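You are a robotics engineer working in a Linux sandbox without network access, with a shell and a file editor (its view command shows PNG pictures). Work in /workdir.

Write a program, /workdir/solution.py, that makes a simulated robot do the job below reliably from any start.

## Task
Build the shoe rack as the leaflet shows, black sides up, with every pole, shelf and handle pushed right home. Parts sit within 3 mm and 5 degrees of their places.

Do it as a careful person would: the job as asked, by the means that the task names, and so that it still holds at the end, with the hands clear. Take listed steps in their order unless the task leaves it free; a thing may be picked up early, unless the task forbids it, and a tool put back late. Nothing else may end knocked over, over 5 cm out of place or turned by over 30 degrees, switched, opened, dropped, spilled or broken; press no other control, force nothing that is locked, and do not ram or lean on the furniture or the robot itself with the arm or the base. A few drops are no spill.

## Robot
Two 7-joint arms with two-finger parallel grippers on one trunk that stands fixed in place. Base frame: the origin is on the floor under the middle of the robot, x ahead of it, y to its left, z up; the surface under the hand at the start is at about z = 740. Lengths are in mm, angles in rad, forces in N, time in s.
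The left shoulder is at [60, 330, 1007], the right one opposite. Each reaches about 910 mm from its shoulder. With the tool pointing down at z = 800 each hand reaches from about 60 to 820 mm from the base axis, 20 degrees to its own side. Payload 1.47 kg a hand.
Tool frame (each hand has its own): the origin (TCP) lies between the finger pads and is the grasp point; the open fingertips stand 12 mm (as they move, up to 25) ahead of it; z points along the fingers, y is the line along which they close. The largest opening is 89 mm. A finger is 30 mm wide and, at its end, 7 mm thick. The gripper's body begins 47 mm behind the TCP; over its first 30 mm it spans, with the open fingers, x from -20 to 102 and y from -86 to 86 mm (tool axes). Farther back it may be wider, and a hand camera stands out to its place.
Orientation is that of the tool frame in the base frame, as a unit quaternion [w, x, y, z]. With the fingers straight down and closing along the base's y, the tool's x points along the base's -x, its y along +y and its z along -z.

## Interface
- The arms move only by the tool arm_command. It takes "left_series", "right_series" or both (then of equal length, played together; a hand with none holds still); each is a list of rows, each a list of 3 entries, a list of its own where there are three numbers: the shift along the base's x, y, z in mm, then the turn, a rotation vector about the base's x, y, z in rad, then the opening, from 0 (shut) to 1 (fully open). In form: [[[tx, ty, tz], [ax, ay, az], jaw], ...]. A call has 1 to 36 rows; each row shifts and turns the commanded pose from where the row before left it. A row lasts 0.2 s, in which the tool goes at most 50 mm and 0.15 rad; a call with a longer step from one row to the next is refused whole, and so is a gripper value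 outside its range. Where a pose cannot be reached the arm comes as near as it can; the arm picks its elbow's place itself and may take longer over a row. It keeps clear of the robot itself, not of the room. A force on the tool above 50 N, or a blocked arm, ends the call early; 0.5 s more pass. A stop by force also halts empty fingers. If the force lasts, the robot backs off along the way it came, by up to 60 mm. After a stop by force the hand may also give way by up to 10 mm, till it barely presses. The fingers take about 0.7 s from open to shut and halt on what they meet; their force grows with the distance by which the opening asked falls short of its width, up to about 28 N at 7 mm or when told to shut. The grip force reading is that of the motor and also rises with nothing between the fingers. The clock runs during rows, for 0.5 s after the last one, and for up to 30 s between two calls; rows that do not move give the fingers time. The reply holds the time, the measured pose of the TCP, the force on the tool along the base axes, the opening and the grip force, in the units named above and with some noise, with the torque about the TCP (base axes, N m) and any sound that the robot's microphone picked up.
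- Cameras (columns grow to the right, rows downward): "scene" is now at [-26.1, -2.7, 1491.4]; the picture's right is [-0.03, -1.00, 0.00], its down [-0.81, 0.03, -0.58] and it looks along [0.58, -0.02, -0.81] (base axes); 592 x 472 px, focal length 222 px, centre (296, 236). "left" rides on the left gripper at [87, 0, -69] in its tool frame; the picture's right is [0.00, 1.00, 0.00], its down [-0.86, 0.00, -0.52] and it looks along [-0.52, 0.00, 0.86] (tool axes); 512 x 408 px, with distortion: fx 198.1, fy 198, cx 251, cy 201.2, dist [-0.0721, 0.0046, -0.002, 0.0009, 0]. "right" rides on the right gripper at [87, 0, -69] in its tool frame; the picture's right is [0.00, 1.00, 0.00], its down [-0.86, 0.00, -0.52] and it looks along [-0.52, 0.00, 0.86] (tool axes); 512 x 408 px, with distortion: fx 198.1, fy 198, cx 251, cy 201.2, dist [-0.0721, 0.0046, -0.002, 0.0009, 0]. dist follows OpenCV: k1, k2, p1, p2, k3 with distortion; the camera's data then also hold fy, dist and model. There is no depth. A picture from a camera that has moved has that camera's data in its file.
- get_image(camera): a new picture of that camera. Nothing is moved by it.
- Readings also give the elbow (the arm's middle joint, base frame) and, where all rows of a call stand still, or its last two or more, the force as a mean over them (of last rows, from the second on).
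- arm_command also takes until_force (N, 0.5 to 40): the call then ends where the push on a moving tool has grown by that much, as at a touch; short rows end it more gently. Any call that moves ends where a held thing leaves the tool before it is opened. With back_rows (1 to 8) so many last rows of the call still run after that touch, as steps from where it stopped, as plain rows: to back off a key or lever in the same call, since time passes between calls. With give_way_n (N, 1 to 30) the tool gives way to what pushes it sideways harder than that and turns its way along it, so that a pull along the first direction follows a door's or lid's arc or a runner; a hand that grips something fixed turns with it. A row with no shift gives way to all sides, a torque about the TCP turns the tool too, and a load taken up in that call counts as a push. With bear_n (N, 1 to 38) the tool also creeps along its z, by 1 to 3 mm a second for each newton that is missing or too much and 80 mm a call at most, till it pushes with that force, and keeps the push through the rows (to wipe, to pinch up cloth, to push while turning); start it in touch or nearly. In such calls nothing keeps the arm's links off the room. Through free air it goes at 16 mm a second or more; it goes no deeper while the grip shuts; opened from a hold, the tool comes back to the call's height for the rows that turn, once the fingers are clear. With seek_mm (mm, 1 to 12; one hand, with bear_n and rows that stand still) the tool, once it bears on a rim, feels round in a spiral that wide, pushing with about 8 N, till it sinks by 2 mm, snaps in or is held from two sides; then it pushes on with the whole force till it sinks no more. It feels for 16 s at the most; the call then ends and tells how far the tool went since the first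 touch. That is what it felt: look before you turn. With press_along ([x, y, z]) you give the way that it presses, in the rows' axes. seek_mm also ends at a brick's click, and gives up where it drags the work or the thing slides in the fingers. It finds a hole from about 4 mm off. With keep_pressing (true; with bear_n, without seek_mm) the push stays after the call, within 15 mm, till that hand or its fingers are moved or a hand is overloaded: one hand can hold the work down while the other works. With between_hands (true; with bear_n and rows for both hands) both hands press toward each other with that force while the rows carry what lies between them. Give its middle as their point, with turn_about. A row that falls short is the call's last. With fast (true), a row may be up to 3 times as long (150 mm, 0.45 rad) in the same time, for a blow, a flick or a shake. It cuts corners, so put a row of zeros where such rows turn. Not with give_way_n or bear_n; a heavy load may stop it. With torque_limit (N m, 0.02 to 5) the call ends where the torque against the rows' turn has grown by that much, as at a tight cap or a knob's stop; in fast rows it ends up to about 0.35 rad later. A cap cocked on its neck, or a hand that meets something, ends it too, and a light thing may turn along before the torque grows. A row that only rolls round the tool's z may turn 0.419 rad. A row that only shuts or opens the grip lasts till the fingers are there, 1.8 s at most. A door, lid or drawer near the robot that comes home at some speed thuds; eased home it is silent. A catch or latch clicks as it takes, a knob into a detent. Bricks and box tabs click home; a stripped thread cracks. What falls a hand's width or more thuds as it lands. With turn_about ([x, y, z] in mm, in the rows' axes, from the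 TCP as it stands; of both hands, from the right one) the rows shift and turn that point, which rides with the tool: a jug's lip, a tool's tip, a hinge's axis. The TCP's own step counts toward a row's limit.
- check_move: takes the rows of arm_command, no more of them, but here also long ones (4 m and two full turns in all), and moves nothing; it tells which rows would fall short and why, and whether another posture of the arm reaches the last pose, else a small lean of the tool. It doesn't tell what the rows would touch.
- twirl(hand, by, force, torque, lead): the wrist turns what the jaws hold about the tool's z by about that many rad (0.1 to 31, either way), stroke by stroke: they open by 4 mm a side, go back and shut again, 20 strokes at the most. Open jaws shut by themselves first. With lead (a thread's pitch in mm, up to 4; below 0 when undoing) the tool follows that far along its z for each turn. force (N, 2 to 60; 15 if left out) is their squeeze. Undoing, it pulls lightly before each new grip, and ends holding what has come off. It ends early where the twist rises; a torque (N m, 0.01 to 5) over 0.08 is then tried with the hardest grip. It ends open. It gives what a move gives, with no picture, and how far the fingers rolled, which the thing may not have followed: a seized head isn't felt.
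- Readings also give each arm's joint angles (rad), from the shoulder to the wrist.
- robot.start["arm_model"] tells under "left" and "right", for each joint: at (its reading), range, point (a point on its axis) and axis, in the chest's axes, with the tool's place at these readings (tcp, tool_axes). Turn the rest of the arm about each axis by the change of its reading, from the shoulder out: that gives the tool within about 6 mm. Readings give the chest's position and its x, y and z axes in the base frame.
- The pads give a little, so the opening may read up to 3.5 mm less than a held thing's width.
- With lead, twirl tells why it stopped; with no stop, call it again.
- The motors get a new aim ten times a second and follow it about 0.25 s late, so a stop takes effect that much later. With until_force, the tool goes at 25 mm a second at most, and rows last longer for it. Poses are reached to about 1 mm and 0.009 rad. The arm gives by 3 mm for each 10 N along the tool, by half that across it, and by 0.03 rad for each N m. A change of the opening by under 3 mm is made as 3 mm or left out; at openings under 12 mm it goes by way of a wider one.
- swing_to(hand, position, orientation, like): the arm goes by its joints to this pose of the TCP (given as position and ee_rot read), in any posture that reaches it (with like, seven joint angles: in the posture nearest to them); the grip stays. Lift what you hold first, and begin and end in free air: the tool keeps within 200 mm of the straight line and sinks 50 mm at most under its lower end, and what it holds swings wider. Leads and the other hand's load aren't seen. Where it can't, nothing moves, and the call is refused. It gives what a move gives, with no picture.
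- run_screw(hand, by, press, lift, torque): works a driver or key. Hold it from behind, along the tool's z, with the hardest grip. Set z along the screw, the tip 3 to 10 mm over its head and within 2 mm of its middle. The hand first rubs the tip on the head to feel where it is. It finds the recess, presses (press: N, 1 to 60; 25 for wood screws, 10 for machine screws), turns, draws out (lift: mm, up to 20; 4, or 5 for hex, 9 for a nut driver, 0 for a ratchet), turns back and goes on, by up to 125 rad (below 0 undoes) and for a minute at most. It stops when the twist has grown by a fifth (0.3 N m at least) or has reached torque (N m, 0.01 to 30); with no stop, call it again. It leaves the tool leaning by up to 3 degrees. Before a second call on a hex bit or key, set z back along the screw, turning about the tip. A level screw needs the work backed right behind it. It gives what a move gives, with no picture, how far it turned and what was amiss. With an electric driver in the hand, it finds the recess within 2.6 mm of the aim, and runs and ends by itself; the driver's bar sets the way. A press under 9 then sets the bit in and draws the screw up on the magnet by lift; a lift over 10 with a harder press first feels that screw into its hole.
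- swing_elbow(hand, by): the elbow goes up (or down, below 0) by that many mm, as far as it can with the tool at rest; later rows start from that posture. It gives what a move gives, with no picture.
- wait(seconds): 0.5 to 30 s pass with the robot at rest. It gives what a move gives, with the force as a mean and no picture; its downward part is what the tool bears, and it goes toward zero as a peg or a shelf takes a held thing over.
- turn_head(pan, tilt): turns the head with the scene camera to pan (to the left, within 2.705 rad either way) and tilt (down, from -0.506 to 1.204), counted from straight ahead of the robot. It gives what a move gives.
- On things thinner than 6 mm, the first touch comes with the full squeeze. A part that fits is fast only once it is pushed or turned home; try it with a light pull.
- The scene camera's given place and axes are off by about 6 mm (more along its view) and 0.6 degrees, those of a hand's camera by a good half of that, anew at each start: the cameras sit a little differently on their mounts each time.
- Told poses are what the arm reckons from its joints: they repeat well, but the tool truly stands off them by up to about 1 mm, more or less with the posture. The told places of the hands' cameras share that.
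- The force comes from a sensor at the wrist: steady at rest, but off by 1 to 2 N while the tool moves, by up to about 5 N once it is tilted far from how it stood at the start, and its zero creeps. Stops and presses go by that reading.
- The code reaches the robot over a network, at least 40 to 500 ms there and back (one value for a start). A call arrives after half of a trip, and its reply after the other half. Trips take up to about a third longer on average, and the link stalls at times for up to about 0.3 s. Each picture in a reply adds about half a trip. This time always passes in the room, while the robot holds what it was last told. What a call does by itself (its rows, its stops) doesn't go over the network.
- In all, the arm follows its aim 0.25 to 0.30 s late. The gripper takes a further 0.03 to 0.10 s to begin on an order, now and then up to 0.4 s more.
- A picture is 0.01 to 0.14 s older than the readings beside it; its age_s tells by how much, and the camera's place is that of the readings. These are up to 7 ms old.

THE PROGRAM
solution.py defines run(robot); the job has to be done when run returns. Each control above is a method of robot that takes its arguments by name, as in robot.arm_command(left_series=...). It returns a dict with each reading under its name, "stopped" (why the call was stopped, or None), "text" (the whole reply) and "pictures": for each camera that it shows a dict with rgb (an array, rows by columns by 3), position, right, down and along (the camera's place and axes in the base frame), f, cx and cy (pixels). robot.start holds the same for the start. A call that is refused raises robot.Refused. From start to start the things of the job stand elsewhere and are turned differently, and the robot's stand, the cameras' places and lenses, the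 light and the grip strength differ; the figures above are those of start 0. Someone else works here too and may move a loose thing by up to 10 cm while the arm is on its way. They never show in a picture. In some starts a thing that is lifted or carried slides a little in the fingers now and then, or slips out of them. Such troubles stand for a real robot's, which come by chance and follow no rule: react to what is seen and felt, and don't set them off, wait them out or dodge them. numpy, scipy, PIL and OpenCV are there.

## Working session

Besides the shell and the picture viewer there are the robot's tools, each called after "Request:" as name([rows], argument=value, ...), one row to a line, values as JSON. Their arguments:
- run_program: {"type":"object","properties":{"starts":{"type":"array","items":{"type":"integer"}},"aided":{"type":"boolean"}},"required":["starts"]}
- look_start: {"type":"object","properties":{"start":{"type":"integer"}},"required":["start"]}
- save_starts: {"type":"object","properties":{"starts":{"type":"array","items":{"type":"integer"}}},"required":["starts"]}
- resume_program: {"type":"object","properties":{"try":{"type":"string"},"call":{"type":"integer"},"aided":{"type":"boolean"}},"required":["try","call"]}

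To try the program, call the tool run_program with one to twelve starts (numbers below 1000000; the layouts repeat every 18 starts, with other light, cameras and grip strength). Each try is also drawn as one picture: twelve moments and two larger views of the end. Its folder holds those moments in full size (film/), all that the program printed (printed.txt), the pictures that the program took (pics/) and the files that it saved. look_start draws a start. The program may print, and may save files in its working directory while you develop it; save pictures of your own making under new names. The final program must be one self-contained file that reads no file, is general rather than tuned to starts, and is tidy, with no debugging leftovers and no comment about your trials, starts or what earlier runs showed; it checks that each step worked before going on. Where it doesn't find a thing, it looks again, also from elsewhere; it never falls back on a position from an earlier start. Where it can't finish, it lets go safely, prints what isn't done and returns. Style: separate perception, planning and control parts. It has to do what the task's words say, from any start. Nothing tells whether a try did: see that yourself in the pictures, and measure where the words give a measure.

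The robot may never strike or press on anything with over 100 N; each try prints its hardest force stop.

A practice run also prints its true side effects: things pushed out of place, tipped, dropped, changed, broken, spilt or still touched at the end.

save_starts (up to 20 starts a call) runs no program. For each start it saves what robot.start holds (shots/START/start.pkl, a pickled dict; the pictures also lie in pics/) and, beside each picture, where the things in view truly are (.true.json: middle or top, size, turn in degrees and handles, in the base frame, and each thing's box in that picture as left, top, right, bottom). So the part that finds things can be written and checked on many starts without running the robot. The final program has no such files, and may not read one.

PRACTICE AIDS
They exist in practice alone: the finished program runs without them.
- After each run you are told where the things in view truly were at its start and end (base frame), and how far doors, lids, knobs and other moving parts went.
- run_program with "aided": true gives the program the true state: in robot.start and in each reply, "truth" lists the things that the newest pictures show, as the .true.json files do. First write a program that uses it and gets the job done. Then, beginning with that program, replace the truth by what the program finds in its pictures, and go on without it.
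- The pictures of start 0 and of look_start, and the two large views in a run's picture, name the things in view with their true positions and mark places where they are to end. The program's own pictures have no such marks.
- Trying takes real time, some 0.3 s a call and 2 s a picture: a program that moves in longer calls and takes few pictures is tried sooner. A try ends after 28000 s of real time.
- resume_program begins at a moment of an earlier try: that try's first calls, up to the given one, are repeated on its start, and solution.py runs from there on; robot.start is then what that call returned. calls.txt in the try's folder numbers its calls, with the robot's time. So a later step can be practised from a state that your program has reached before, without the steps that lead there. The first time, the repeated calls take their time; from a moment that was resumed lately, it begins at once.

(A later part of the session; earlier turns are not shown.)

```bash
cd /workdir && cat tools/mk.py && cat src/a_head.py && cat src/f_run.py
```

```text
#!/usr/bin/env python3
"""mk.py final | mk.py [resume=RUN:STEP] [stop=N] [truth=pole,shelf]"""
import sys,pickle,glob,types
src=''.join(open(f'/workdir/src/{p}.py').read() for p in ('a_head','b_see','c_plan','d_move','e_job','f_run'))
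if 'final' not in sys.argv:
    o=dict(a.split('=') for a in sys.argv[1:]); res=None
    if 'resume' in o:
        r,s=o['resume'].split(':'); r=r.split('.'); d=glob.glob('/workdir/runs/%03d_start%s'%(int(r[0]),r[1] if len(r)>1 else '*'))[0]; res='%s/s%02d.pkl'%(d,int(s))
        print('try',d.split('/')[-1],'call',pickle.load(open(res,'rb'))['n'])
    src+='\nRESUME=%r\nSTOP=%s\nTRUTH=%r\n'%(res,o.get('stop','None'),o.get('truth','').split(',') if 'truth' in o else None)+open('/workdir/src/dev.py').read()
    if 'extra' in o: src+=open(o['extra']).read()
open('/workdir/solution.py','w').write(src)
compile(src,'solution.py','exec')
"""Builds a three-tier shoe rack with two arms.

The file has four parts: perception (finding parts in pictures), planning (choosing hand poses that
can be reached and keep clear), control (moving, gripping and pressing) and the job itself.
Lengths are in mm, angles in rad and forces in N. A pose is a 4 x 4 matrix.
"""
import contextlib
import copy
import functools
import itertools

import cv2
import numpy as np
from scipy.optimize import least_squares
from scipy.spatial.transform import Rotation

HANDS = ("left", "right")
SIDE = {"left": 1, "right": -1}
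OTHER = {"left": "right", "right": "left"}
AHEAD, LEFT, UP = np.eye(3)
DEG = np.pi / 180

# Sizes of the parts.
TABLE_Z = 740.0
HALF_SPAN = 101.5        # from the middle of a rack's end to a socket; panels and handles match it
HALF_LENGTH = 203.0      # from the middle of a shelf to an end bar
SHELF_HEIGHT = 46.0
SOCKET_BORE = 5.25
SOCKET_DEPTH = 16.5
CLOTH_TOP = 30.0
CLOTH_END = 183.5
END_BAR_TOP = 33.0
END_BAR_WIDTH = 12.0
POLE_LENGTH = 158.0
POLE_RADIUS = 5.0
PANEL_HEIGHT = 120.0
SLEEVE_BORE = 7.5
SLEEVE_RADIUS = 9.5
HANDLE_HEIGHT = 53.0     # from the collars' seats to the middle of the bar
HANDLE_RADIUS = 7.5
HANDLE_BEND = 20.0
COLLAR_RADIUS = 8.5
COLLAR_LENGTH = 20.5
PEG_LENGTH = 16.0
BLOCK_SIZE = (50.0, 400.0, 38.0)
BLOCK_FLOOR = 6.0
HOLE_PITCH = 50.0
HOLE_RADIUS = 5.5
STAND_SIZE = (250.0, 80.0, 12.0)
PANEL_PITCH = 50.0
LEAFLET_SIZE = (10.0, 480.0, 300.0)
LEAFLET_LEAN = 25 * DEG
TIER = SHELF_HEIGHT + POLE_LENGTH - 2 * SOCKET_DEPTH


class Mishap(Exception):
    """Something went otherwise than planned; the step may still be done by trying again."""


class Miss(Mishap):
    """A part did not find its way onto the rack."""


class Slip(Mishap):
    """A part has left the hand."""


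# ======================================================================================
# Geometry
# ======================================================================================

def unit(v):
    v = np.asarray(v, float)
    return v / np.maximum(np.linalg.norm(v, axis=-1, keepdims=True), 1e-9)


def shift(*offset):
    pose = np.eye(4)
    pose[:3, 3] = np.hstack(offset)
    return pose


def turn(rotation_vector, about=(0, 0, 0)):
    pose = np.eye(4)
    pose[:3, :3] = Rotation.from_rotvec(rotation_vector).as_matrix()
    pose[:3, 3] = about - pose[:3, :3] @ about
    return pose


def frame(origin, z, x):
    """The pose at origin with this z axis and its x axis as near to x as can be."""
    z = unit(z)
    y = unit(np.cross(z, x))
    pose = shift(origin)
    pose[:3, :3] = np.column_stack([np.cross(y, z), y, z])
    return pose


def level(origin, yaw):
    return shift(origin) @ turn(yaw * UP)


def nudge(pose, step, pivot=(0, 0, 0)):
    """The pose after a small shift and a turn about a pivot, all given in its own axes."""
    return pose @ shift(step[:3]) @ turn(step[3:], pivot)


def inverse(pose):
    return np.linalg.inv(pose)


def place(pose, points):
    return np.asarray(points, float) @ pose[:3, :3].T + pose[:3, 3]


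def origin_of(pose):
    return pose[:3, 3].copy()


def yaw_of(pose):
    return np.arctan2(pose[1, 0], pose[0, 0])


def moved_to(pose, origin):
    return shift(origin - pose[:3, 3]) @ pose


def difference(start, end):
    """The shift and the turn, in base axes, that lead from one pose to another."""
    return end[:3, 3] - start[:3, 3], Rotation.from_matrix(end[:3, :3] @ start[:3, :3].T).as_rotvec()


def blend(start, end, share):
    offset, rotation = difference(start, end)
    return shift(share * offset) @ turn(share * rotation, start[:3, 3]) @ start


def spaced(a, b, step):
    """Points from a to b, about step apart."""
    count = int(np.linalg.norm(np.subtract(b, a)) / step) + 2
    return np.linspace(a, b, count)


def corner(x_sign, y_sign, z=SHELF_HEIGHT):
    """A socket's place in the frame of a shelf: x across it, y along it, z up from its feet."""
    return np.array([x_sign * HALF_SPAN, y_sign * HALF_LENGTH, z])


def shelf_between(near, far, near_side, across):
    """The pose of a shelf from the middles of its ends, at socket height, and the direction across it."""
    along = unit(near - far) * near_side
    return frame(near, np.cross(across, along), np.cross(along, np.cross(across, along))) @ shift(-corner(0, near_side))


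def hole_in_block(hole, z=BLOCK_SIZE[2]):
    """A hole's place in the frame of the block; the holes are counted from the left."""
    return np.array([0, (3.5 - hole) * HOLE_PITCH, z])


CORNERS = list(itertools.product((-1, 1), (1, -1)))



def run(robot):
    not_done = Builder(robot).build()
    print("Not done: " + "; ".join(not_done) + "." if not_done else "The shoe rack is built.")
```

```bash
cd /workdir && sed -n 1,270p src/b_see.py
```

```text
# ======================================================================================
# Perception
# ======================================================================================

LIGHT, WOOD = 0, 1


class View:
    """A picture with its camera: samples brightness and wood colour at points in space."""

    def __init__(self, picture, pose=None):
        self.pose = self.told_pose(picture) if pose is None else pose
        self.focal = np.array([picture["f"], picture.get("fy", picture["f"])], np.float32)
        self.centre = np.array([picture["cx"], picture["cy"]], np.float32)
        self.distortion = [float(k) for k in picture.get("dist", np.zeros(5))]
        rgb = np.asarray(picture["rgb"], np.float32)
        light = rgb.mean(axis=2)
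        bright = np.percentile(light, 85)
        white = np.median(rgb[light > 0.8 * bright], axis=0)
        smooth = cv2.GaussianBlur(rgb / white, (0, 0), 0.7)
        wood = (smooth[..., 0] - smooth[..., 2]) / (smooth[..., 0] + smooth[..., 2] + 0.15)
        self.layers = np.dstack([light / bright, 2 * wood]).astype(np.float32)

    @staticmethod
    def told_pose(picture):
        return frame(picture["position"], picture["along"], picture["right"])

    @property
    def eye(self):
        return origin_of(self.pose)

    def project(self, points):
        """Pixel positions of points; far outside the picture for those behind the camera."""
        local = (np.asarray(points, np.float32) - self.eye.astype(np.float32)) @ self.pose[:3, :3].astype(np.float32)
        depth = np.maximum(local[..., 2], 1e-2)
        x, y = np.clip(local[..., 0] / depth, -2.4, 2.4), np.clip(local[..., 1] / depth, -2.4, 2.4)
        k1, k2, p1, p2, k3 = self.distortion
        r2 = x * x + y * y
        gain = 1 + r2 * (k1 + r2 * (k2 + r2 * k3)) + 2 * (p1 * y + p2 * x)
        return np.stack([x * gain + p2 * r2, y * gain + p1 * r2], axis=-1) * self.focal + self.centre

    def sample(self, pixels, layer):
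        """Values at rows of pixel positions, from the layer named for each row; NaN where unseen."""
        pixels = np.ascontiguousarray(pixels, np.float32)
        values = cv2.remap(self.layers, pixels, None, cv2.INTER_LINEAR, borderValue=(np.nan, np.nan))
        return np.where(np.reshape(layer, (-1, 1)) == WOOD, values[..., WOOD], values[..., LIGHT])

    def hide(self, points):
        """Leaves out the part of the picture that a convex body with these corners covers."""
        hull = cv2.convexHull(np.round(self.project(points)).astype(np.int32))
        cv2.fillConvexPoly(self.layers, hull, (np.nan, np.nan))

    def without(self, bodies):
        """A copy of the view with these bodies left out."""
        view = copy.deepcopy(self)
        for points in bodies:
            view.hide(points)
        return view

    def hide_gripper(self, tool, opening):
        tip = fingertip_reach(opening)
        for sign in (1, -1):
            for half_width, part in ((15.5, [(0, tip), (8, tip), (0, tip - 45), (8, tip - 45)]),
                                     (9, [(0, tip - 14), (14, tip - 14), (0, tip - 45), (18, tip - 45)]),
                                     (13, [(0, tip - 42), (22, tip - 42), (-5, -50), (48, -50), (48, -43)])):
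                points = [(x, sign * max(opening / 2 + y, 0), z) for y, z in part for x in (-half_width, half_width)]
                self.hide(place(tool, points))
        for y in range(-90, 90, 20):
            self.hide(place(tool, list(itertools.product((-22, 22), (y, y + 20), (-46, -70)))))


def fingertip_reach(opening):
    """How far the fingertips stand ahead of the TCP."""
    return 24 - 12 * (opening / 89) ** 2


# An outline is an array with a row for each bit of edge: its place, the direction in which the
# picture gets brighter (or more wood-coloured) across it, and the layer that shows it.

def edges(points, directions, layer=LIGHT):
    points, directions = np.broadcast_arrays(points, unit(directions))
    return np.column_stack([points, directions, np.full(len(points), layer)])


def ring_edges(centre, radius, count=20, layer=LIGHT):
    """A level circle that is darker inside."""
    angles = np.arange(count) * 2 * np.pi / count
    outward = np.column_stack([np.cos(angles), np.sin(angles), 0 * angles])
    return edges(centre + radius * outward, outward, layer)


def tube_edges(a, b, radius, eye, bright, step=6):
    points = spaced(a, b, step)
    across = unit(np.cross(np.subtract(b, a), points - eye))
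    sense = -1 if bright else 1
    return np.vstack([edges(points + s * radius * across, sense * s * across) for s in (1, -1)])


def dome_edges(centre, axis, radius, eye, bright, count=9):
    """The rounded end of a tube that points along axis."""
    across = unit(np.cross(axis, centre - eye))
    forward = unit(np.cross(centre - eye, across))
    angles = np.linspace(0.15, np.pi - 0.15, count)[:, None]
    outward = np.cos(angles) * across + np.sin(angles) * forward
    return edges(centre + radius * outward, -outward if bright else outward)


def board_outline(size, eye, step=16):
    """The silhouette of a wooden box that stands on its frame's origin."""
    rows = []
    for axis, sign in itertools.product((0, 1), (1, -1)):
        outward, along = sign * np.eye(3)[axis], np.eye(3)[1 - axis]
        facing = eye @ outward > size[axis] / 2
        middle = outward * size[axis] / 2 + (0 if facing else size[2]) * UP
        half = along * (size[1 - axis] / 2 - 5)
        rows.append(edges(spaced(middle - half, middle + half, min(step, size[1 - axis] / 6)), -outward, WOOD))
    return np.vstack(rows)


def block_outline(eye, empty_holes=()):
    holes = [ring_edges(hole_in_block(hole), HOLE_RADIUS) for hole in empty_holes]
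    return np.vstack([board_outline(BLOCK_SIZE, eye)] + holes)


def pole_tops_outline(eye, full_holes):
    """The block with the rounded tops of its poles, which mirror no wood."""
    tops = [hole_in_block(hole, BLOCK_FLOOR + POLE_LENGTH - POLE_RADIUS) for hole in full_holes]
    return np.vstack([board_outline(BLOCK_SIZE, eye)] + [ring_edges(top, POLE_RADIUS, 8, WOOD) for top in tops])


def stand_outline(eye):
    return board_outline(STAND_SIZE, eye)


def cloth_outline(eye):
    rows = []
    for sign in (1, -1):
        rows.append(edges(spaced((-85, sign * CLOTH_END, CLOTH_TOP), (85, sign * CLOTH_END, CLOTH_TOP), 12), sign * LEFT))
        rod = tube_edges((sign * 91, -172, 24), (sign * 91, 172, 24), 6, eye, bright=False, step=20)
        rows.append(rod[rod[:, 3] * sign > 0])
    return np.vstack(rows)


def end_bar_outline(side, step):
    ys = {edge: side * HALF_LENGTH + edge * END_BAR_WIDTH / 2 for edge in (1, -1)}
    return np.vstack([edges(spaced((-78, y, END_BAR_TOP), (78, y, END_BAR_TOP), step), -edge * LEFT) for edge, y in ys.items()])


def shelf_outline(eye, open_sockets=()):
    rings = [ring_edges(corner(*signs), SOCKET_BORE) for signs in open_sockets]
    return np.vstack([cloth_outline(eye), end_bar_outline(1, 12), end_bar_outline(-1, 12)] + rings)


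def rack_end_outline(eye, side, fitted):
    """The cloth's long edges in one half of a shelf, with the end bar and the panel or handle that stands there."""
    cloth = cloth_outline(eye)
    rows = [cloth[(cloth[:, 1] * side > -40) & (np.abs(cloth[:, 1]) < 180)]]
    if fitted == "panel":
        rows += [tube_edges(corner(x, side, SHELF_HEIGHT + 45), corner(x, side, SHELF_HEIGHT + PANEL_HEIGHT),
                            SLEEVE_RADIUS, eye, bright=False) for x in (1, -1)]
    else:
        rows.append(end_bar_outline(side, 8))
    if fitted == "handle":
        bar = [corner(x, side, SHELF_HEIGHT + HANDLE_HEIGHT) for x in (0.6, -0.6)]
        rows.append(tube_edges(*bar, HANDLE_RADIUS, eye, bright=True, step=4))
    return np.vstack(rows)


def panel_outline(eye):
    """A panel's frame is in the middle of its top edge, with x along that edge."""
    rows = [tube_edges((-85, 0, z), (85, 0, z), 0.7, eye, False, 14) for z in (0, -PANEL_HEIGHT)]
    for x in (HALF_SPAN, -HALF_SPAN):
        rows.append(tube_edges((x, 0, -4), (x, 0, 4 - PANEL_HEIGHT), SLEEVE_RADIUS, eye, False, 8))
        rows += [ring_edges(np.array([x, 0, z]), SLEEVE_RADIUS, 12) for z in (0, -PANEL_HEIGHT)]
    return np.vstack(rows)


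def half_handle_outline(eye, leg):
    """In a handle's frame, x leads from between the collars' seats to the bar, and y along the bar."""
    y = leg * HALF_SPAN
    parts = ((POLE_RADIUS - PEG_LENGTH, -5, POLE_RADIUS), (2, COLLAR_LENGTH - 2, COLLAR_RADIUS),
             (COLLAR_LENGTH + 3, HANDLE_HEIGHT - HANDLE_BEND, HANDLE_RADIUS))
    rows = [tube_edges((start, y, 0), (end, y, 0), radius, eye, True, 3) for start, end, radius in parts]
    rows.append(tube_edges((HANDLE_HEIGHT, leg * 3, 0), (HANDLE_HEIGHT, y - leg * HANDLE_BEND, 0), HANDLE_RADIUS, eye, True, 5))
    return np.vstack(rows + [dome_edges(np.array([POLE_RADIUS - PEG_LENGTH, y, 0]), -AHEAD, POLE_RADIUS, eye, True)])


def handle_outline(eye):
    return np.vstack([half_handle_outline(eye, leg) for leg in (1, -1)])


def search(view, outline, poses, width, contrast=0.12):
    """Scores each pose by how clearly the outline shows there, width mm to either side of its edges."""
    rows = outline(place(inverse(poses[len(poses) // 2]), view.eye))
    scores = []
    for batch in np.array_split(np.asarray(poses, np.float32), len(poses) // 2000 + 1):
        sides = []
        for sense in (1, -1):
            points = np.column_stack([rows[:, :3] + sense * width * rows[:, 3:6], np.ones(len(rows))])
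            placed = (points.astype(np.float32) @ batch[:, :3].reshape(-1, 4).T).reshape(len(rows), -1, 3)
            sides.append(view.sample(view.project(placed), rows[:, 6]))
        scores.append(np.nan_to_num(np.tanh((sides[0] - sides[1]) / contrast)).mean(axis=0))
    return np.concatenate(scores)


def poses_around(pose, reach, step, yaw_reach=0.0, yaw_step=1.0):
    """A grid of poses shifted in a pose's own xy plane and turned about its z."""
    def grid(limit, stride):
        return np.arange(-int(limit / stride), int(limit / stride) + 1) * stride

    xs, ys = (grid(limit, step) for limit in np.broadcast_to(reach, 2))
    offsets = np.array(list(itertools.product(xs, ys, [0]))) @ pose[:3, :3].T
    turned = np.array([pose @ turn(yaw * UP) for yaw in grid(yaw_reach, yaw_step)])
    poses = np.repeat(turned[:, None], len(offsets), axis=1)
    poses[:, :, :3, 3] += offsets
    return poses.reshape(-1, 4, 4)


def best_pose(view, outline, poses, width, contrast=0.12):
    scores = search(view, outline, poses, width, contrast)
    return poses[np.argmax(scores)], float(scores.max())


def measure_edges(view, rows, pose, reach):
    """For each bit of edge: its place, its normal in the picture, the offset (px) and strength found."""
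    points = place(pose, rows[:, :3])
    pixels = view.project(points)
    normals = rows[:, 3:6] @ pose[:3, :3].T
    across = view.project(points + 0.5 * normals) - pixels
    sight = unit(points - view.eye)
    tangents = np.where(np.abs(rows[:, 5:6]) < 1e-9, np.cross(pose[:3, 2], normals), np.cross(sight, normals))
    along = unit(view.project(points + 0.5 * unit(tangents)) - pixels)
    across = unit(across - along * np.sum(across * along, axis=1, keepdims=True))
    offsets = np.arange(-reach - 1.5, reach + 1.51, 0.5)
    spots = pixels[:, None] + offsets[:, None] * across[:, None]
    profile = sum(view.sample(spots + k * along[:, None], rows[:, 6]) for k in (-0.7, 0, 0.7)) / 3
    seen = np.isfinite(profile).all(axis=1)
    profile = np.nan_to_num(profile)
    slope = (profile[:, 4:] + profile[:, 3:-1] - profile[:, 1:-3] - profile[:, :-4]) / 3
    offsets = offsets[2:-2]
    is_peak = (slope[:, 1:-1] >= slope[:, :-2]) & (slope[:, 1:-1] >= slope[:, 2:])
    appeal = is_peak * np.sqrt(np.maximum(slope[:, 1:-1], 0)) * np.exp(-0.5 * (offsets[1:-1] / reach) ** 2)
    peak = np.argmax(appeal, axis=1) + 1
    before, top, after = (slope[np.arange(len(rows)), peak + k] for k in (-1, 0, 1))
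    found = offsets[peak] + 0.25 * np.clip((after - before) / np.maximum(2 * top - before - after, 1e-9), -1, 1)
    strength = np.where(appeal.max(axis=1) > 0, top, 0)
    return points[seen], across[seen], found[seen], strength[seen]


def edge_equations(view, outline, pose, reach, pivot):
    """For each bit of edge in the view: how far (px) it moves with each step of the pose, its offset and its strength."""
    probes = np.repeat([0.5, 2e-3], 3)
    points, across, offsets, strength = measure_edges(view, outline(place(inverse(pose), view.eye)), pose, reach)
    local = place(inverse(pose), points)
    moves = [view.project(place(nudge(pose, probe, pivot), local)) - view.project(points) for probe in np.diag(probes)]
    return np.einsum("kni,ni->nk", moves, across) / probes, offsets, strength


def fit(view, outline, pose, spread, reaches=(4, 3, 2, 1.5, 1.5), faint=0.02, pivot=(0, 0, 0), more_views=()):
    """Draws a pose onto the edges in the view.

    spread says how far the pose may be off along and about its own axes. Blur shifts all edges to
    their bright or dark side alike, so that shift is fitted too. Returns the pose and the share of
    the outline that edges back.
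    """
    views, start, change, backed = [view, *more_views], pose, np.zeros(7), 0.0
    for reach in reaches:
        equations = [edge_equations(each, outline, pose, reach, pivot) for each in views]
        slopes, offsets, strength = map(np.concatenate, zip(*equations))
```

```bash
cd /workdir && sed -n 271,521p src/b_see.py
```

```text
        slopes = np.column_stack([slopes * spread, np.full(len(offsets), 0.4)])
        weights = strength ** 2 / (strength ** 2 + faint ** 2)
        step, change[6] = np.zeros(7), 0
        for scale in (reach, reach / 2, reach / 2.5, reach / 2.5):
            trust = weights / (1 + ((offsets - slopes @ step) / scale) ** 2) ** 2 / 0.5 ** 2
            step = np.linalg.solve(slopes.T * trust @ slopes + np.eye(7), slopes.T * trust @ offsets - change)
        change += step
        pose = nudge(start, change[:6] * spread, pivot)
        backed = np.sum(weights * (np.abs(offsets - slopes @ step) < 0.8))
    return pose, float(backed / sum(len(outline(place(inverse(pose), each.eye))) for each in views))


def find_on_table(view, outline, guess, reach, yaw_reach, step=6.0, contrast=0.12):
    """Searches round a guess for a thing that lies on the table. Returns its pose and a score."""
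    pose, score = best_pose(view, outline, poses_around(guess, reach, step, yaw_reach, step / 150), step, contrast)
    pose, _ = best_pose(view, outline, poses_around(pose, step, step / 3, step / 150, step / 450), step / 2, contrast)
    pose, _ = fit(view, outline, pose, (3, 3, 0, 0, 0, 0.02), (3, 2, 2))
    return pose, score


def find_block(view, guess, full_holes):
    """The pose of the block, or None. Its ends may merge with a stand, so the poles settle its place lengthwise."""
    pose, score = find_on_table(view, block_outline, guess, 110, 10 * DEG, 5, 0.3)
    with_tops = functools.partial(pole_tops_outline, full_holes=full_holes)
    pose, _ = best_pose(view, with_tops, poses_around(pose, (0, 60), 1.0), 4, 0.3)
    return fit(view, block_outline, pose, (2, 2, 0, 0, 0, 0.005), (2, 1.5))[0] if score > 0.5 else None


def find_stand(view, guess):
    """The pose of a panel stand, or None."""
    pose, score = find_on_table(view, stand_outline, guess, 70, 10 * DEG, 5, 0.3)
    return pose if score > 0.4 else None


def find_bore(view, guess, radius, reach, rim=1.6, contrast=0.15):
    """The middle of a dark, level opening near a guess and at the guess's height, or None."""
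    def mouth(eye):
        return ring_edges(np.zeros(3), radius)

    pose, score = best_pose(view, mouth, poses_around(shift(guess), reach, 1.0), rim, contrast)
    if score < 0.7:
        return None
    pose, _ = best_pose(view, mouth, poses_around(pose, 2, 0.5), rim / 2, 2 * contrast)
    pose, support = fit(view, mouth, pose, (2, 2, 0, 0, 0, 0), (2, 1.5, 1.5), faint=contrast / 7.5)
    return origin_of(pose) if support > 0.65 else None


def find_sockets(view, shelf, reach, corners=CORNERS):
    """The sockets of a shelf that the view shows, by corner."""
    found = {signs: find_bore(view, place(shelf, corner(*signs)), SOCKET_BORE, reach) for signs in corners}
    return {signs: spot for signs, spot in found.items() if spot is not None}


def find_panel(view, guess, reach):
    """The pose of the middle of an upright panel's top edge, by the mouths of its sleeves, or None."""
    local = [(-HALF_SPAN, 0, 0), (HALF_SPAN, 0, 0)]
    mouths = [find_bore(view, spot, SLEEVE_BORE, reach, 1.1, 0.04) for spot in place(guess, local)]
    if mouths[0] is None or mouths[1] is None or abs(np.linalg.norm(mouths[1] - mouths[0]) - 2 * HALF_SPAN) > 4:
        return None
    return match_level(guess, local, mouths, np.ones(2))


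def darkness(views, poses):
    """Scores poses of a panel's middle by how much of the views it would cover with black rather than bright."""
    sheet = np.array(list(itertools.product(np.linspace(-105, 105, 12), [0], np.linspace(-55, 55, 8), [1])))
    points = (sheet @ poses[:, :3].reshape(-1, 4).T).reshape(len(sheet), -1, 3)
    scores = -np.maximum(TABLE_Z + 3 - points[..., 2].min(axis=0), 0) / 100
    for view in views:
        pixels, sight = view.project(points), points - view.eye
        dark = np.clip(3 - 7 * view.sample(pixels, LIGHT) - 2 * view.sample(pixels, WOOD), -1.5, 1)
        area = (np.abs(np.sum(unit(sight) * poses[:, :3, 1], axis=-1)) + 0.15) * 300 ** 2 / np.sum(sight ** 2, axis=-1)
        scores += np.mean(area * np.nan_to_num(dark), axis=0) / len(views)
    return scores


def climb(score, guess, spread):
    """The pose with the best score that a random search round a guess comes to."""
    random = np.random.default_rng(0)

    def best_tried(poses, tries, spread, count):
        poses = np.repeat(poses, tries, axis=0)
        steps = random.normal(size=(len(poses), 6)) * spread * (np.arange(len(poses)) % tries > 0)[:, None]
        poses[:, :3, 3] += steps[:, :3]
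        poses[:, :3, :3] = poses[:, :3, :3] @ Rotation.from_rotvec(steps[:, 3:]).as_matrix()
        return poses[np.argsort(-score(poses))[:count]]

    poses = best_tried([guess], 4000, spread, 25)
    for size in np.geomspace(12, 1, 14):
        poses = best_tried(poses, 16, size * np.repeat([1, 0.012], 3), 25)
    return poses[0]


def find_fallen_panel(views, spot, black_bodies, likely):
    """The pose of a panel that stands, leans or lies near a level spot on the table or near a likely pose, or None."""
    score, middle = functools.partial(darkness, [view.without(black_bodies) for view in views]), -PANEL_HEIGHT / 2 * UP

    def fitted(pose):
        return fit(views[0], panel_outline, pose, (4, 4, 4, 0.05, 0.05, 0.05), (6, 5, 4, 3, 2, 1.5),
                   pivot=middle, more_views=views[1:])

    fits = [fitted(pose) for pose in likely]
    for lean in np.array([0, 15, -15, 35, -35, 60, -60, 90]) * DEG:
        pose = climb(score, nudge(spot, (0, 0, 20 + 48 * np.cos(lean), lean, 0, 0)), (60, 60, 6, 0.12, 0.04, 0.2))
        fits.append(fitted(pose @ turn((pose[2, 2] < 0) * np.pi * AHEAD) @ shift(-middle)))
    best, _ = max(fits, key=lambda found: found[1])
    fits += [fitted(best @ turn(lean * DEG * AHEAD, middle)) for lean in (0, 12, -12)]
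    pose, support = max(fits, key=lambda found: found[1])
    return pose if support > 0.33 else None


def match_level(pose, local, seen, weights):
    """Shifts and turns a pose about the vertical so that its local points fall on those seen."""
    placed, seen = place(pose, local), np.asarray(seen)
    middle, seen_middle = (np.average(points, axis=0, weights=weights) for points in (placed, seen))
    a, b = placed - middle, seen - seen_middle
    yaw = np.arctan2(weights @ np.cross(a, b)[:, 2], weights @ np.sum(a[:, :2] * b[:, :2], axis=1) + 1e-9)
    return shift((seen_middle - middle) * (1, 1, 0)) @ turn(yaw * UP, middle) @ pose


def settle_on_sockets(view, shelf, sockets):
    """The shelf's pose that agrees with the sockets seen; near ones count most."""
    weights = np.array([np.linalg.norm(spot - view.eye) ** -4 for spot in sockets.values()])
    return match_level(shelf, [corner(*signs) for signs in sockets], list(sockets.values()), weights / weights.sum())


def find_shelf_outline(view, guess, reach=120, yaw_reach=15 * DEG):
    """A level shelf, by its cloth and then its end bars. Returns the pose and the share backed by edges."""
    pose, _ = find_on_table(view, cloth_outline, guess, reach, yaw_reach)
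    pose, _ = best_pose(view, shelf_outline, poses_around(pose, (4, 80), 2.0, 0.01, 0.005), 2.5)
    return fit(view, shelf_outline, pose, (3, 3, 0, 0, 0, 0.02), (3, 2, 1.5))


def find_rack_end(view, guess, side, fitted):
    """A level shelf that is roughly known, by its end under the camera. Returns the pose and the share backed."""
    outline = functools.partial(rack_end_outline, side=side, fitted=fitted)
    pose, _ = best_pose(view, outline, poses_around(guess, (0, 140 if fitted == "handle" else 16), 0.5), 2.5, 0.3)
    return fit(view, outline, pose, (2, 2, 0, 0, 0, 0.005), (2, 1.5, 1.5), pivot=corner(0, side))


def find_held_shelf(view, guess, held_side):
    """The pose of a shelf that hangs by one end bar, from a view of its other end, or None."""
    far = [signs for signs in CORNERS if signs[1] != held_side]
    outline, pivot = functools.partial(shelf_outline, open_sockets=far), corner(0, held_side, END_BAR_TOP)
    candidates = []
    for pitches in np.split(np.arange(-40, 40) * 0.005 * held_side, 10):
        steps = itertools.product(np.arange(-4.5, 4.6, 1.5), pitches, np.arange(-0.04, 0.041, 0.004))
        poses = np.array([nudge(guess, (0, y, 0, pitch, 0, yaw), pivot) for y, pitch, yaw in steps])
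        pose, _ = best_pose(view, outline, poses, 2.0)
        candidates.append(fit(view, outline, pose, (1, 2, 1, 0.02, 0.01, 0.02), (3, 2, 1.5), pivot=pivot))
    for pose, _ in sorted(candidates, key=lambda candidate: -candidate[1])[:3]:
        sockets = find_sockets(view, pose, 3, far)
        if len(sockets) == 2 and abs(np.linalg.norm(np.subtract(*sockets.values())) - 2 * HALF_SPAN) < 3:
            return settle_on_sockets(view, pose, sockets)
    return None


def find_shelf(view, guess, reach=120, yaw_reach=15 * DEG):
    """A level shelf, by its outline and then its sockets. Returns the pose and the sockets, or None."""
    pose, _ = find_shelf_outline(view, guess, reach, yaw_reach)
    sockets = find_sockets(view, pose, 8)
    while len(sockets) >= 2:
        settled = settle_on_sockets(view, pose, sockets)
        misfit = {signs: np.linalg.norm(place(settled, corner(*signs)) - spot) / np.linalg.norm(spot - view.eye)
                  for signs, spot in sockets.items()}
        worst = max(misfit, key=misfit.get)
        if misfit[worst] < 0.02:
            return settled, sockets
        del sockets[worst]
    return None


def find_shelf_roughly(view, guess):
    """Like find_shelf for a camera that is not yet calibrated, to which the shelf may seem higher or lower."""
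    finds = [find for rise in (0, -9, 9) if (find := find_shelf(view, shift(rise * UP) @ guess))]
    if not finds:
        return None
    pose, sockets = max(finds, key=lambda find: len(find[1]))
    return shift((guess[2, 3] - pose[2, 3]) * UP) @ pose, sockets


def find_handle(view, guess, reach, yaw_reach):
    """The pose of a handle that lies on the table, or None."""
    pose, score = find_on_table(view, handle_outline, guess, reach, yaw_reach, 5.0, 0.06)
    return pose if score > 0.6 else None


def shows_handle_at(view, pose, leg):
    """Whether the half of a handle with this leg shows where the pose puts it."""
    return search(view, functools.partial(half_handle_outline, leg=leg), np.array([pose]), 4.0, 0.06)[0] > 0.6


def find_held_handle(view, guess, leg):
    """The pose of a handle that is held by its bar, from one leg in front of a dark shelf, or None.

    So near the camera, any error of its mount shows. The outline may therefore shift freely, but of
    that fit only the slide along the bar is kept, and the roll round it as far as it is beyond doubt.
    """
    outline, pivot = functools.partial(half_handle_outline, leg=leg), np.array([HANDLE_HEIGHT, leg * 60, 0])
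    fits = []
    for rolls in np.split(np.arange(-21, 21) * 0.02, 7):
        steps = itertools.product(np.arange(-3, 3.1, 1.5), np.arange(-16, 16.1, 1.0), rolls)
        pose, _ = best_pose(view, outline, np.array([nudge(guess, (x, y, 0, 0, roll, 0), pivot) for x, y, roll in steps]), 1.5)
        pose, support = fit(view, outline, pose, (3, 3, 3, 0.01, 0.05, 0.01), (6, 4, 3, 3, 3), pivot=pivot)
        change = inverse(guess) @ pose
        fits.append((support, place(change, pivot)[1] - pivot[1], difference(np.eye(4), change)[1][1]))
    support, slide, roll = max(fits, key=lambda found: found[0] - abs(found[2]) / 2)
    roll -= np.clip(roll, -1.5 * DEG, 1.5 * DEG)
    return nudge(guess, (0, slide, 0, 0, roll, 0), pivot) if support > 0.55 else None


def solve_mount(sightings, shelf):
    """How a hand camera truly sits, from its sightings of a shelf's sockets from several poses.

    A sighting is the camera's assumed pose, a corner and the direction to it in the camera's axes.
    Returns the step from the assumed pose to the true one, the shelf's pose and the typical misfit.
    """
    def shelf_at(values):
        return nudge(shelf, (values[6], values[7], 0, 0, 0, values[8]))

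    def misfits(values):
        gaps = []
        for camera, signs, direction in sightings:
            spot = place(inverse(nudge(camera, values[:6])) @ shelf_at(values), corner(*signs))
            gaps.append((unit(spot) - direction) * 250)
        return np.concatenate(gaps + [values[:3] / 12, values[3:6] / 0.02])

    result = least_squares(misfits, np.zeros(9), loss="cauchy", f_scale=0.7, x_scale=[1, 1, 1] + [4e-3] * 3 + [1, 1, 4e-3])
    return result.x[:6], shelf_at(result.x), float(np.median(np.linalg.norm(result.fun[:-6].reshape(-1, 3), axis=1)))


class Cameras:
    """Takes pictures. A hand camera's pose is the hand's pose with the camera's mount on it."""

    def __init__(self, robot, tools):
        self.robot = robot
        self.head = np.array(robot.start["head pan, tilt"])
        self.mount = {hand: inverse(tools[hand]) @ View.told_pose(robot.start["pictures"][hand]) for hand in HANDS}

    def overview(self, pan=0.0, tilt=0.0):
        """A picture from the head, turned by this much from how it stood at the start."""
        aim = np.add(self.robot.start["head pan, tilt"], (pan, tilt))
        if np.abs(aim - self.head).max() > 0.01:
            self.robot.turn_head(pan=float(aim[0]), tilt=float(np.clip(aim[1], -0.5, 1.2)))
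            self.head = aim
        return View(self.robot.get_image(camera="scene")["pictures"]["scene"])

    def from_hand(self, hand, tool, opening):
        view = View(self.robot.get_image(camera=hand)["pictures"][hand], tool @ self.mount[hand])
        view.hide_gripper(tool, opening)
        return view
```

```bash
cd /workdir && cat src/c_plan.py
```

```text
# ======================================================================================
# Planning
# ======================================================================================

UPPER_ARM, FOREARM = 297.7, 351.1
WRIST_BACK, WRIST_ASIDE = 247.0, 76.0
EASY_STRETCH, FAIR_STRETCH, FULL_STRETCH = 600.0, 615.0, 636.0   # from the shoulder to the wrist
EASY_FOLD, FULL_FOLD = 128.0, 108.0
CAMERA_IN_TOOL = np.array([87.0, 0.0, -69.0])


class Layout:
    """Where the parts are believed to be, and what of the rack stands."""

    def __init__(self):
        self.rack = None          # pose of the base shelf
        self.block = self.leaflet = None
        self.full_holes = list(range(8))
        self.spare_shelves, self.stands, self.spare_handles = {}, {}, {}
        self.full_slots = {hand: [-1, 1] for hand in HANDS}
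        self.top_level = 0
        self.rack_poles, self.rack_panels, self.rack_handles = [], [], []

    def fence_off_leaflet(self):
        """The leaflet leans back from behind the left spare shelf, to the left of the block."""
        to_rack = inverse(self.rack)
        behind = place(to_rack @ self.spare_shelves["left"], [corner(*signs) for signs in CORNERS])[:, 0].max()
        beside = place(to_rack @ self.block, (0, BLOCK_SIZE[1] / 2, 0))[1]
        self.leaflet = self.rack @ shift(behind + 15, beside + 20 + LEAFLET_SIZE[1] / 2, 0) @ turn(LEAFLET_LEAN * LEFT)

    def shelf(self, storey):
        return self.rack @ shift(0, 0, storey * TIER)

    def socket(self, storey, signs):
        return place(self.shelf(storey), corner(*signs))

    def open_sockets(self, storey):
        return [signs for signs in CORNERS if (storey, signs) not in self.rack_poles and signs[1] not in self.rack_handles]

    def pole_top(self, storey, signs):
        return self.socket(storey, signs) + (POLE_LENGTH - SOCKET_DEPTH) * UP

    def rack_end(self, storey, side):
        """The pose midway between the mouths of the two sockets at one end of a shelf."""
        return self.shelf(storey) @ shift(0, side * HALF_LENGTH, SHELF_HEIGHT)

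    def topmost_at(self, side):
        """What stands on this end of the top shelf, apart from poles."""
        return "handle" if side in self.rack_handles else "panel" if (self.top_level, side) in self.rack_panels else None

    def hole_floor(self, hole):
        return place(self.block, hole_in_block(hole, BLOCK_FLOOR))

    def empty_holes(self):
        return [hole for hole in range(8) if hole not in self.full_holes]

    def slot(self, hand, slot):
        """The pose of the middle of a panel's top edge; slot 1 is the one further from the rack."""
        return self.stands[hand] @ shift(0, slot * SIDE[hand] * PANEL_PITCH / 2, STAND_SIZE[2] + PANEL_HEIGHT)

    def boxes(self):
        """Everything that is in the way, by name: the pose of its foot's middle, and its size."""
        pole = (2 * POLE_RADIUS + 4, 2 * POLE_RADIUS + 4, POLE_LENGTH)
        shelf = (2 * HALF_SPAN + 17, 2 * HALF_LENGTH + 17, SHELF_HEIGHT)
        panel = (2 * (HALF_SPAN + SLEEVE_RADIUS), 2 * SLEEVE_RADIUS, PANEL_HEIGHT)
        boxes = {"table": (shift(600, 0, TABLE_Z - 40), (860, 1800, 40))}
        if self.rack is None:
            return boxes
        boxes["block"] = (self.block, BLOCK_SIZE)
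        boxes["leaflet"] = (self.leaflet, LEAFLET_SIZE)
        boxes.update({("hole", hole): (shift(self.hole_floor(hole)), pole) for hole in self.full_holes})
        boxes.update({("spare", hand): (pose, shelf) for hand, pose in self.spare_shelves.items()})
        for hand, slots in self.full_slots.items():
            boxes.update({("slot", hand, slot): (self.slot(hand, slot) @ shift(-PANEL_HEIGHT * UP), panel) for slot in slots})
        boxes.update({("shelf", storey): (self.shelf(storey), shelf) for storey in range(self.top_level + 1)})
        for storey, signs in self.rack_poles:
            boxes["pole", storey, signs] = (shift(self.pole_top(storey, signs) - POLE_LENGTH * UP), pole)
        boxes.update({("panel", storey, side): (self.rack_end(storey, side), panel) for storey, side in self.rack_panels})
        boxes.update({("handle", side): (self.rack_end(2, side), panel[:2] + (62,)) for side in self.rack_handles})
        return boxes

    def black_bodies(self, missing):
        """The corners of each shelf and panel but the missing one."""
        return [place(foot, np.array(list(itertools.product((-0.5, 0.5), (-0.5, 0.5), (0, 1)))) * size)
                for name, (foot, size) in self.boxes().items()
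                if name != missing and name[0] in ("spare", "shelf", "slot", "panel")]


def tool_pose(tcp, heading, tilt):
    """Fingers down, the camera toward heading; with tilt the fingers lean that way too."""
    ahead = np.array([np.cos(heading), np.sin(heading), 0])
    return frame(tcp, np.sin(tilt) * ahead - np.cos(tilt) * UP, np.cos(tilt) * ahead + np.sin(tilt) * UP)


def viewing_pose(target, heading, tilt, distance, off_axis=22 * DEG):
    """The tool pose from which the hand's camera sees target, that far off the fingers' direction."""
    sight = CAMERA_IN_TOOL + distance * np.array([-np.sin(off_axis), 0, np.cos(off_axis)])
    return tool_pose(target, heading, tilt) @ shift(-sight)


def poses_along(path):
    poses = [path[0]]
    for start, end in zip(path, path[1:]):
        offset, rotation = difference(start, end)
        count = int(max(np.linalg.norm(offset) / 25, np.linalg.norm(rotation) / 0.12)) + 1
        poses += [blend(start, end, (k + 1) / count) for k in range(count)]
    return np.array(poses)


def stages(start, route, most_turn=0.7):
    """Cuts a route into parts, none of which turns the hand by much more than most_turn."""
    stage, turned = [], 0.0
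    for goal in route:
        angle = np.linalg.norm(difference(start, goal)[1])
        count = int(angle / most_turn) + 1
        for k in range(count):
            if stage and turned + angle / count > most_turn:
                yield stage
                stage, turned = [], 0.0
            stage.append(blend(start, goal, (k + 1) / count))
            turned += angle / count
        start = goal
    yield stage


def tilts_near(liked, least, most):
    """Tilts between two limits in degrees, each with a cost that grows away from the liked one."""
    return {tilt * DEG: abs(tilt - liked) / 2.5 for tilt in range(least, most + 1, 5)}


def hand_balls(opening):
    """Balls (x, y, z, radius) in the tool frame that cover the gripper and its camera."""
    tip, gap = fingertip_reach(opening), opening / 2
    balls = [(92, 0, -80, 20), (60, 0, -106, 10), (0, 0, -195, 41), (0, 0, -247, 48), (0, 0, -68, 25)]
    for s in (1, -1):
        balls += [(x, s * (gap + 3.5), tip - 5, 5) for x in (-10, 10)]
        balls += [(x, s * (gap + 6), tip - 22, 8) for x in (-8, 8)]
        balls += [(0, s * (gap + 9), tip - 42, 14), (0, s * (gap + 26), -48, 14), (0, s * (46 + 0.6 * gap), -52, 13)]
        balls += [(-43, s * 8, z, 15) for z in (-86, -106)]
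        balls += [(0, s * 27, -70, 26), (0, s * 20, -110, 32), (0, s * 10, -150, 39)]
    return np.array(balls, float)


def rod_balls(a, b, radius):
    points = spaced(a, b, max(2 * radius, 20))
    return np.column_stack([points, np.full(len(points), radius)])


class Planner:
    """Chooses among hand poses and ways by how well the arm reaches and keeps clear."""

    def __init__(self, robot, layout):
        self.layout = layout
        chest = np.array(robot.start["chest position"])
        self.shoulder = {hand: chest + robot.start["arm_model"][hand]["point"][0] for hand in HANDS}

    def bearing(self, hand, point):
        """The direction from the shoulder to a point, seen from above."""
        offset = point - self.shoulder[hand]
        return np.arctan2(offset[1], offset[0])

    def wrists(self, hand, poses):
        along = poses[..., :3, 2]
        back = poses[..., :3, 3] - WRIST_BACK * along
        home = self.shoulder[hand] - back
        return back + WRIST_ASIDE * unit(home - along * np.sum(home * along, axis=-1, keepdims=True))

    def stretch(self, hand, poses):
        return np.linalg.norm(self.wrists(hand, poses) - self.shoulder[hand], axis=-1)

    def elbow_droop(self, hand, pose, elbow):
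        """How far the elbow is under the highest place that it can have with the hand at this pose."""
        line = unit(self.wrists(hand, pose) - self.shoulder[hand])
        arm = elbow - self.shoulder[hand]
        bulge = arm - line * (arm @ line)
        return np.linalg.norm(bulge) * np.hypot(line[0], line[1]) - bulge[2]

    def balls(self, hand, poses, opening, load=None):
        """For each pose, balls that cover the hand, what it holds, the wrist and the forearm."""
        local = hand_balls(opening) if load is None else np.vstack([hand_balls(opening), load])
        centres = np.einsum("nij,kj->nki", poses[:, :3, :3], local[:, :3]) + poses[:, None, :3, 3]
        wrists = self.wrists(hand, poses)
        home = unit(self.shoulder[hand] - wrists)
        rise = unit(UP - home * home[:, 2:])
        span = self.stretch(hand, poses)[:, None]
        angle = np.arccos(np.clip((FOREARM ** 2 + span ** 2 - UPPER_ARM ** 2) / (2 * FOREARM * span), -1, 1)) + 0.15
        lengths = np.array([0, 60, 120, 180, 240, 300])[None, :, None]
        arm = wrists[:, None] + lengths * (np.cos(angle) * home + np.sin(angle) * rise)[:, None]
        return np.concatenate([centres, arm], axis=1), np.concatenate([local[:, 3], [56, 50, 48, 48, 52, 56]])

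    def gaps(self, hand, poses, opening, load=None, ignore=()):
        """For each pose, the least distance between the arm with its load and anything else."""
        centres, radii = self.balls(hand, poses, opening, load)
        least = np.full(len(poses), np.inf)
        for name, (foot, size) in self.layout.boxes().items():
            if name not in ignore:
                outside = np.abs(place(inverse(foot @ shift(0, 0, size[2] / 2)), centres)) - np.divide(size, 2)
                distance = np.linalg.norm(np.maximum(outside, 0), axis=-1) + np.minimum(outside.max(axis=-1), 0)
                least = np.minimum(least, (distance - radii).min(axis=1))
        return least

    def strain(self, hand, path, opening, load=None, ignore=(), margin=25.0):
        """What speaks against a path: coming near things, and stretching or folding the arm far."""
        poses = poses_along(path)
        gaps, stretch = self.gaps(hand, poses, opening, load, ignore), self.stretch(hand, poses)
        crowding = np.sum(np.maximum(margin - gaps, 0) ** 2) / margin + 100 * max(4 - gaps.min(), 0)
        effort = max(stretch.max() - EASY_STRETCH, EASY_FOLD - stretch.min(), 0)
        excess = max(stretch.max() - FULL_STRETCH, FULL_FOLD - stretch.min(), 0)
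        return crowding + effort ** 2 / 30 + 100 * excess

    def within_reach(self, hand, pose, most_tilt=0):
        """The pose, tilted by up to most_tilt degrees and then drawn toward the shoulder, as far as the arm needs."""
        home = unit((self.shoulder[hand] - origin_of(pose)) * (1, 1, 0))
        for _ in range(most_tilt // 5):
            if self.stretch(hand, pose) > FAIR_STRETCH:
                pose = turn(5 * DEG * np.cross(UP, home), origin_of(pose)) @ pose
        for _ in range(3):
            pose = shift(home * max(self.stretch(hand, pose) - FAIR_STRETCH, 0)) @ pose
        return pose

    def route(self, hand, start, goal, opening, load=None, ignore=()):
        """Poses that lead from start to goal: straight, or up and over."""
        routes = [[goal]]
        for rise, most_tilt in itertools.product((0, 40, 80, 130, 180, 240), (0, 30)):
            height = max(start[2, 3], goal[2, 3]) + rise
            over = [self.within_reach(hand, shift((height - pose[2, 3]) * UP) @ pose, most_tilt) for pose in (start, goal)]
            routes.append(over + [goal])

        def cost(route):
            length = np.linalg.norm(np.diff([origin_of(pose) for pose in [start] + route], axis=0), axis=1).sum()
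            return length / 10 + self.strain(hand, [start] + route, opening, load, ignore, margin=45.0)

        best = min(routes, key=cost)
        gaps = self.gaps(hand, poses_along([start] + best), opening, load, ignore)
        if gaps.min() < min(gaps[0], 0) - 22:
            raise Mishap(f"the {hand} arm has no clear way")
        return best

    def best_stance(self, hand, point, path_for, opening, manners, ignore=(), swings=(0, -15, 15, -30, 30, -50, 50, -75, 75)):
        """The heading and manner for working at a point; path_for gives the poses that they lead to.

        manners holds the choices other than the heading, such as tilts, each with what speaks against it.
        """
        def cost(stance):
            swing, manner = stance
            path = path_for(self.bearing(hand, point) + swing * DEG, manner)
            return abs(swing) / 5 + manners[manner] + self.strain(hand, path, opening, None, ignore)

        swing, manner = min(itertools.product(swings, manners), key=cost)
        return self.bearing(hand, point) + swing * DEG, manner

    def best_hold(self, hand, holds, paths, opening, ignore=()):
        """Of the hand's poses on a part, in order of liking, the one that suits the part's paths best."""
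        def cost(index):
            return 2 * index + sum(self.strain(hand, [pose @ holds[index] for pose in path], opening, None, ignore)
                                   for path in paths)

        return holds[min(range(len(holds)), key=cost)]

    def rest(self, hand):
        """A pose off to the hand's side, clear of the rack and of the other arm."""
        y = SIDE[hand] * 400.0 if self.layout.rack is None else self.layout.rack[1, 3] + SIDE[hand] * 440.0
        tcp = np.array([300.0, y, 1180.0])
        return tool_pose(tcp, self.bearing(hand, tcp), 0)

    def arm_upright(self, hand):
        """A pose far from the rack with the upper arm upright, so that it can roll back while the hand hardly moves."""
        tcp = np.array([300.0, SIDE[hand] * 600.0, 1300.0])
        return tool_pose(tcp, self.bearing(hand, tcp), 0)
```

```bash
cd /workdir && cat src/d_move.py
```

```text
# ======================================================================================
# Control
# ======================================================================================

FULL_OPENING = 89.0
MAX_ROWS = 36


class Load:
    """A part in a hand."""

    def __init__(self, tool, part, rods, source, width, least_width):
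        self.taken_at = tool                   # the hand's pose when it gripped
        self.pose = inverse(tool) @ part       # the part's pose in the tool frame
        self.rods = rods                       # (start, end, radius) of rods that cover it, in its own frame
        self.source = source                   # its name in the layout
        self.width = width                     # the opening read when it was gripped
        self.least_width = least_width         # under this opening the fingers are empty

    def balls(self):
        return np.vstack([rod_balls(*place(self.pose, [a, b]), radius) for a, b, radius in self.rods])


class Arms:
    """Moves the hands. Rows count from the commanded pose, so that pose is tracked as the aim."""

    def __init__(self, robot):
        self.robot = robot
        self.reading = robot.start
        self.aim = {hand: self.pose(hand) for hand in HANDS}
        self.jaw = {hand: 1.0 for hand in HANDS}
        self.load = {hand: None for hand in HANDS}

    def pose(self, hand):
        w, x, y, z = self.reading[hand + "_ee_rot"]
        return shift(self.reading[hand + "_position"]) @ turn(Rotation.from_quat([x, y, z, w]).as_rotvec())

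    def force(self, hand):
        return np.array(self.reading[hand + "_contact_force"], float)

    def opening(self, hand):
        return self.reading[hand + "_opening"]

    def elbow(self, hand):
        return np.array(self.reading[hand + "_elbow"], float)

    def is_twisted(self, hand):
        """Whether the upper arm has rolled far round, which it may when it passes through the upright."""
        return abs(self.reading[hand + "_joint angles"][2]) > 0.7

    def send(self, hand, rows, **options):
        """Plays rows. Returns False if they were cut short, and raises if a part was lost."""
        for first in range(0, len(rows), MAX_ROWS):
            self.reading = self.robot.arm_command(**{hand + "_series": rows[first:first + MAX_ROWS]}, **options)
            cut_short = self.reading["stopped"] or "out of reach" in self.reading["text"]
            if cut_short:
                self.aim[hand] = self.pose(hand)
            self.check_loads()
            if cut_short:
                return False
        return True

    def check_loads(self):
        for hand, load in self.load.items():
            if load and self.opening(hand) < load.least_width:
                self.load[hand] = None
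                raise Slip(f"the part slipped out of the {hand} hand")

    def follow(self, hand, path, stride=40.0, twist=0.13, **options):
        """Goes through poses in straight lines, at stride mm a row. Returns False if stopped."""
        rows = []
        for goal in path:
            offset, rotation = difference(self.aim[hand], goal)
            count = int(max(np.linalg.norm(offset) / stride, np.linalg.norm(rotation) / twist)) + 1
            rows += [[(offset / count).tolist(), (rotation / count).tolist(), self.jaw[hand]]] * count
            if goal is not path[-1]:
                rows.append(self.still(hand))
            self.aim[hand] = goal
        return self.send(hand, rows, **options)

    def still(self, hand):
        return [[0, 0, 0], [0, 0, 0], self.jaw[hand]]

    def travel(self, hand, path, stride=40.0, twist=0.13):
        """Goes through free air, and makes sure that the hand arrives."""
        for _ in range(3):
            self.follow(hand, path, stride, twist)
            offset, rotation = difference(self.pose(hand), path[-1])
            if self.reading["stopped"]:
                raise Mishap(f"the {hand} arm was stopped on its way: {self.reading['stopped']}")
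            if np.linalg.norm(offset) < 2 and np.linalg.norm(rotation) < 0.015:
                return
            self.aim[hand], path = self.pose(hand), path[-1:]
        if np.linalg.norm(offset) > 6:
            raise Mishap(f"the {hand} arm did not get to where it was sent")

    def move_by(self, hand, offset, stride=15.0, **options):
        return self.follow(hand, [shift(offset) @ self.aim[hand]], stride, **options)

    def align(self, hand, goal, points, tolerance=0.4):
        """Corrects the hand until these points of the tool frame are where goal would put them."""
        points = np.atleast_2d(points)
        for _ in range(4):
            placed, wanted = place(self.pose(hand), points), place(goal, points)
            if np.linalg.norm(placed - wanted, axis=1).max() < tolerance:
                return
            rotation = difference(self.pose(hand), goal)[1] * (len(points) > 1)
            fix = shift(np.mean(wanted - placed, axis=0)) @ turn(rotation, placed.mean(axis=0))
            self.follow(hand, [fix @ self.aim[hand]], 10.0)

    def grip(self, hand, opening):
        """Sets the opening in mm (0 grips firmly), and returns the opening read."""
        self.jaw[hand] = min(opening / FULL_OPENING, 1.0)
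        self.send(hand, [self.still(hand)] * 3)
        return self.opening(hand)

    def take(self, hand, part, rods, source, widths):
        """Grips a part. Returns whether the opening is one of those that fit it."""
        width = self.grip(hand, 0)
        if widths[0] < width < widths[1]:
            self.load[hand] = Load(self.pose(hand), part, rods, source, width, 0.7 * widths[0])
        return self.load[hand] is not None

    def release(self, hand, opening):
        self.load[hand] = None
        self.grip(hand, opening)

    def touch(self, hand, offset, force=3.0, stride=2.0):
        """Moves by offset till the hand meets something. Returns whether it did."""
        return not self.move_by(hand, offset, stride, until_force=force)

    def press(self, hand, point, force, lowest, free_force):
        """Pushes a point of the tool frame straight down, till the force or the height is reached.

        The arm gives sideways under load, which is made up for at each step. Returns the point's
        height at the end; the push stays on.
        """
        start = self.pose(hand)
        for _ in range(20):
            pose = self.pose(hand)
            spot, push = place(pose, point), self.force(hand)[2] - free_force[2]
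            if push > force - 3 or spot[2] < lowest + 0.3:
                break
            sink = np.clip((force - push) / 2.8, 1, 8)
            drift = (place(start, point) - spot) * (1, 1, 0)
            fix = shift(drift - sink * UP) @ turn(difference(pose, start)[1], spot)
            if not self.follow(hand, [fix @ self.aim[hand]], 3.0):
                break
        return place(self.pose(hand), point)[2]

    def ease_off(self, hand):
        self.follow(hand, [self.pose(hand)], 6.0)

    def steady_force(self, hand):
        self.send(hand, [self.still(hand)] * 4)
        return self.force(hand)

    def is_held_back(self, hand, free_force, drag=1.4):
        """Tries what the hand holds with a light pull upward, and goes back down."""
        start, held_back = self.aim[hand], False
        for rise in (4, 7, 10):
            if not held_back:
                self.follow(hand, [shift(rise * UP) @ start], 2.0)
                held_back = free_force[2] - self.steady_force(hand)[2] > drag
        self.follow(hand, [start], 2.0)
        return held_back

    def swing_to(self, hand, pose, bearing):
        """Goes by the joints to a pose with the camera outward, with the elbow right above the arm."""
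        x, y, z, w = Rotation.from_matrix(pose[:3, :3]).as_quat()
        upright = [-SIDE[hand] * bearing, -0.5, 0.0, 1.9, 0.0, 1.7, 0.0]
        try:
            self.reading = self.robot.swing_to(hand=hand, position=origin_of(pose).tolist(), orientation=[w, x, y, z],
                                               like=upright)
            self.aim[hand] = self.pose(hand)
        except self.robot.Refused:
            self.travel(hand, [pose])

    def raise_elbow(self, hand):
        with contextlib.suppress(self.robot.Refused):
            self.reading = self.robot.swing_elbow(hand=hand, by=250)
```

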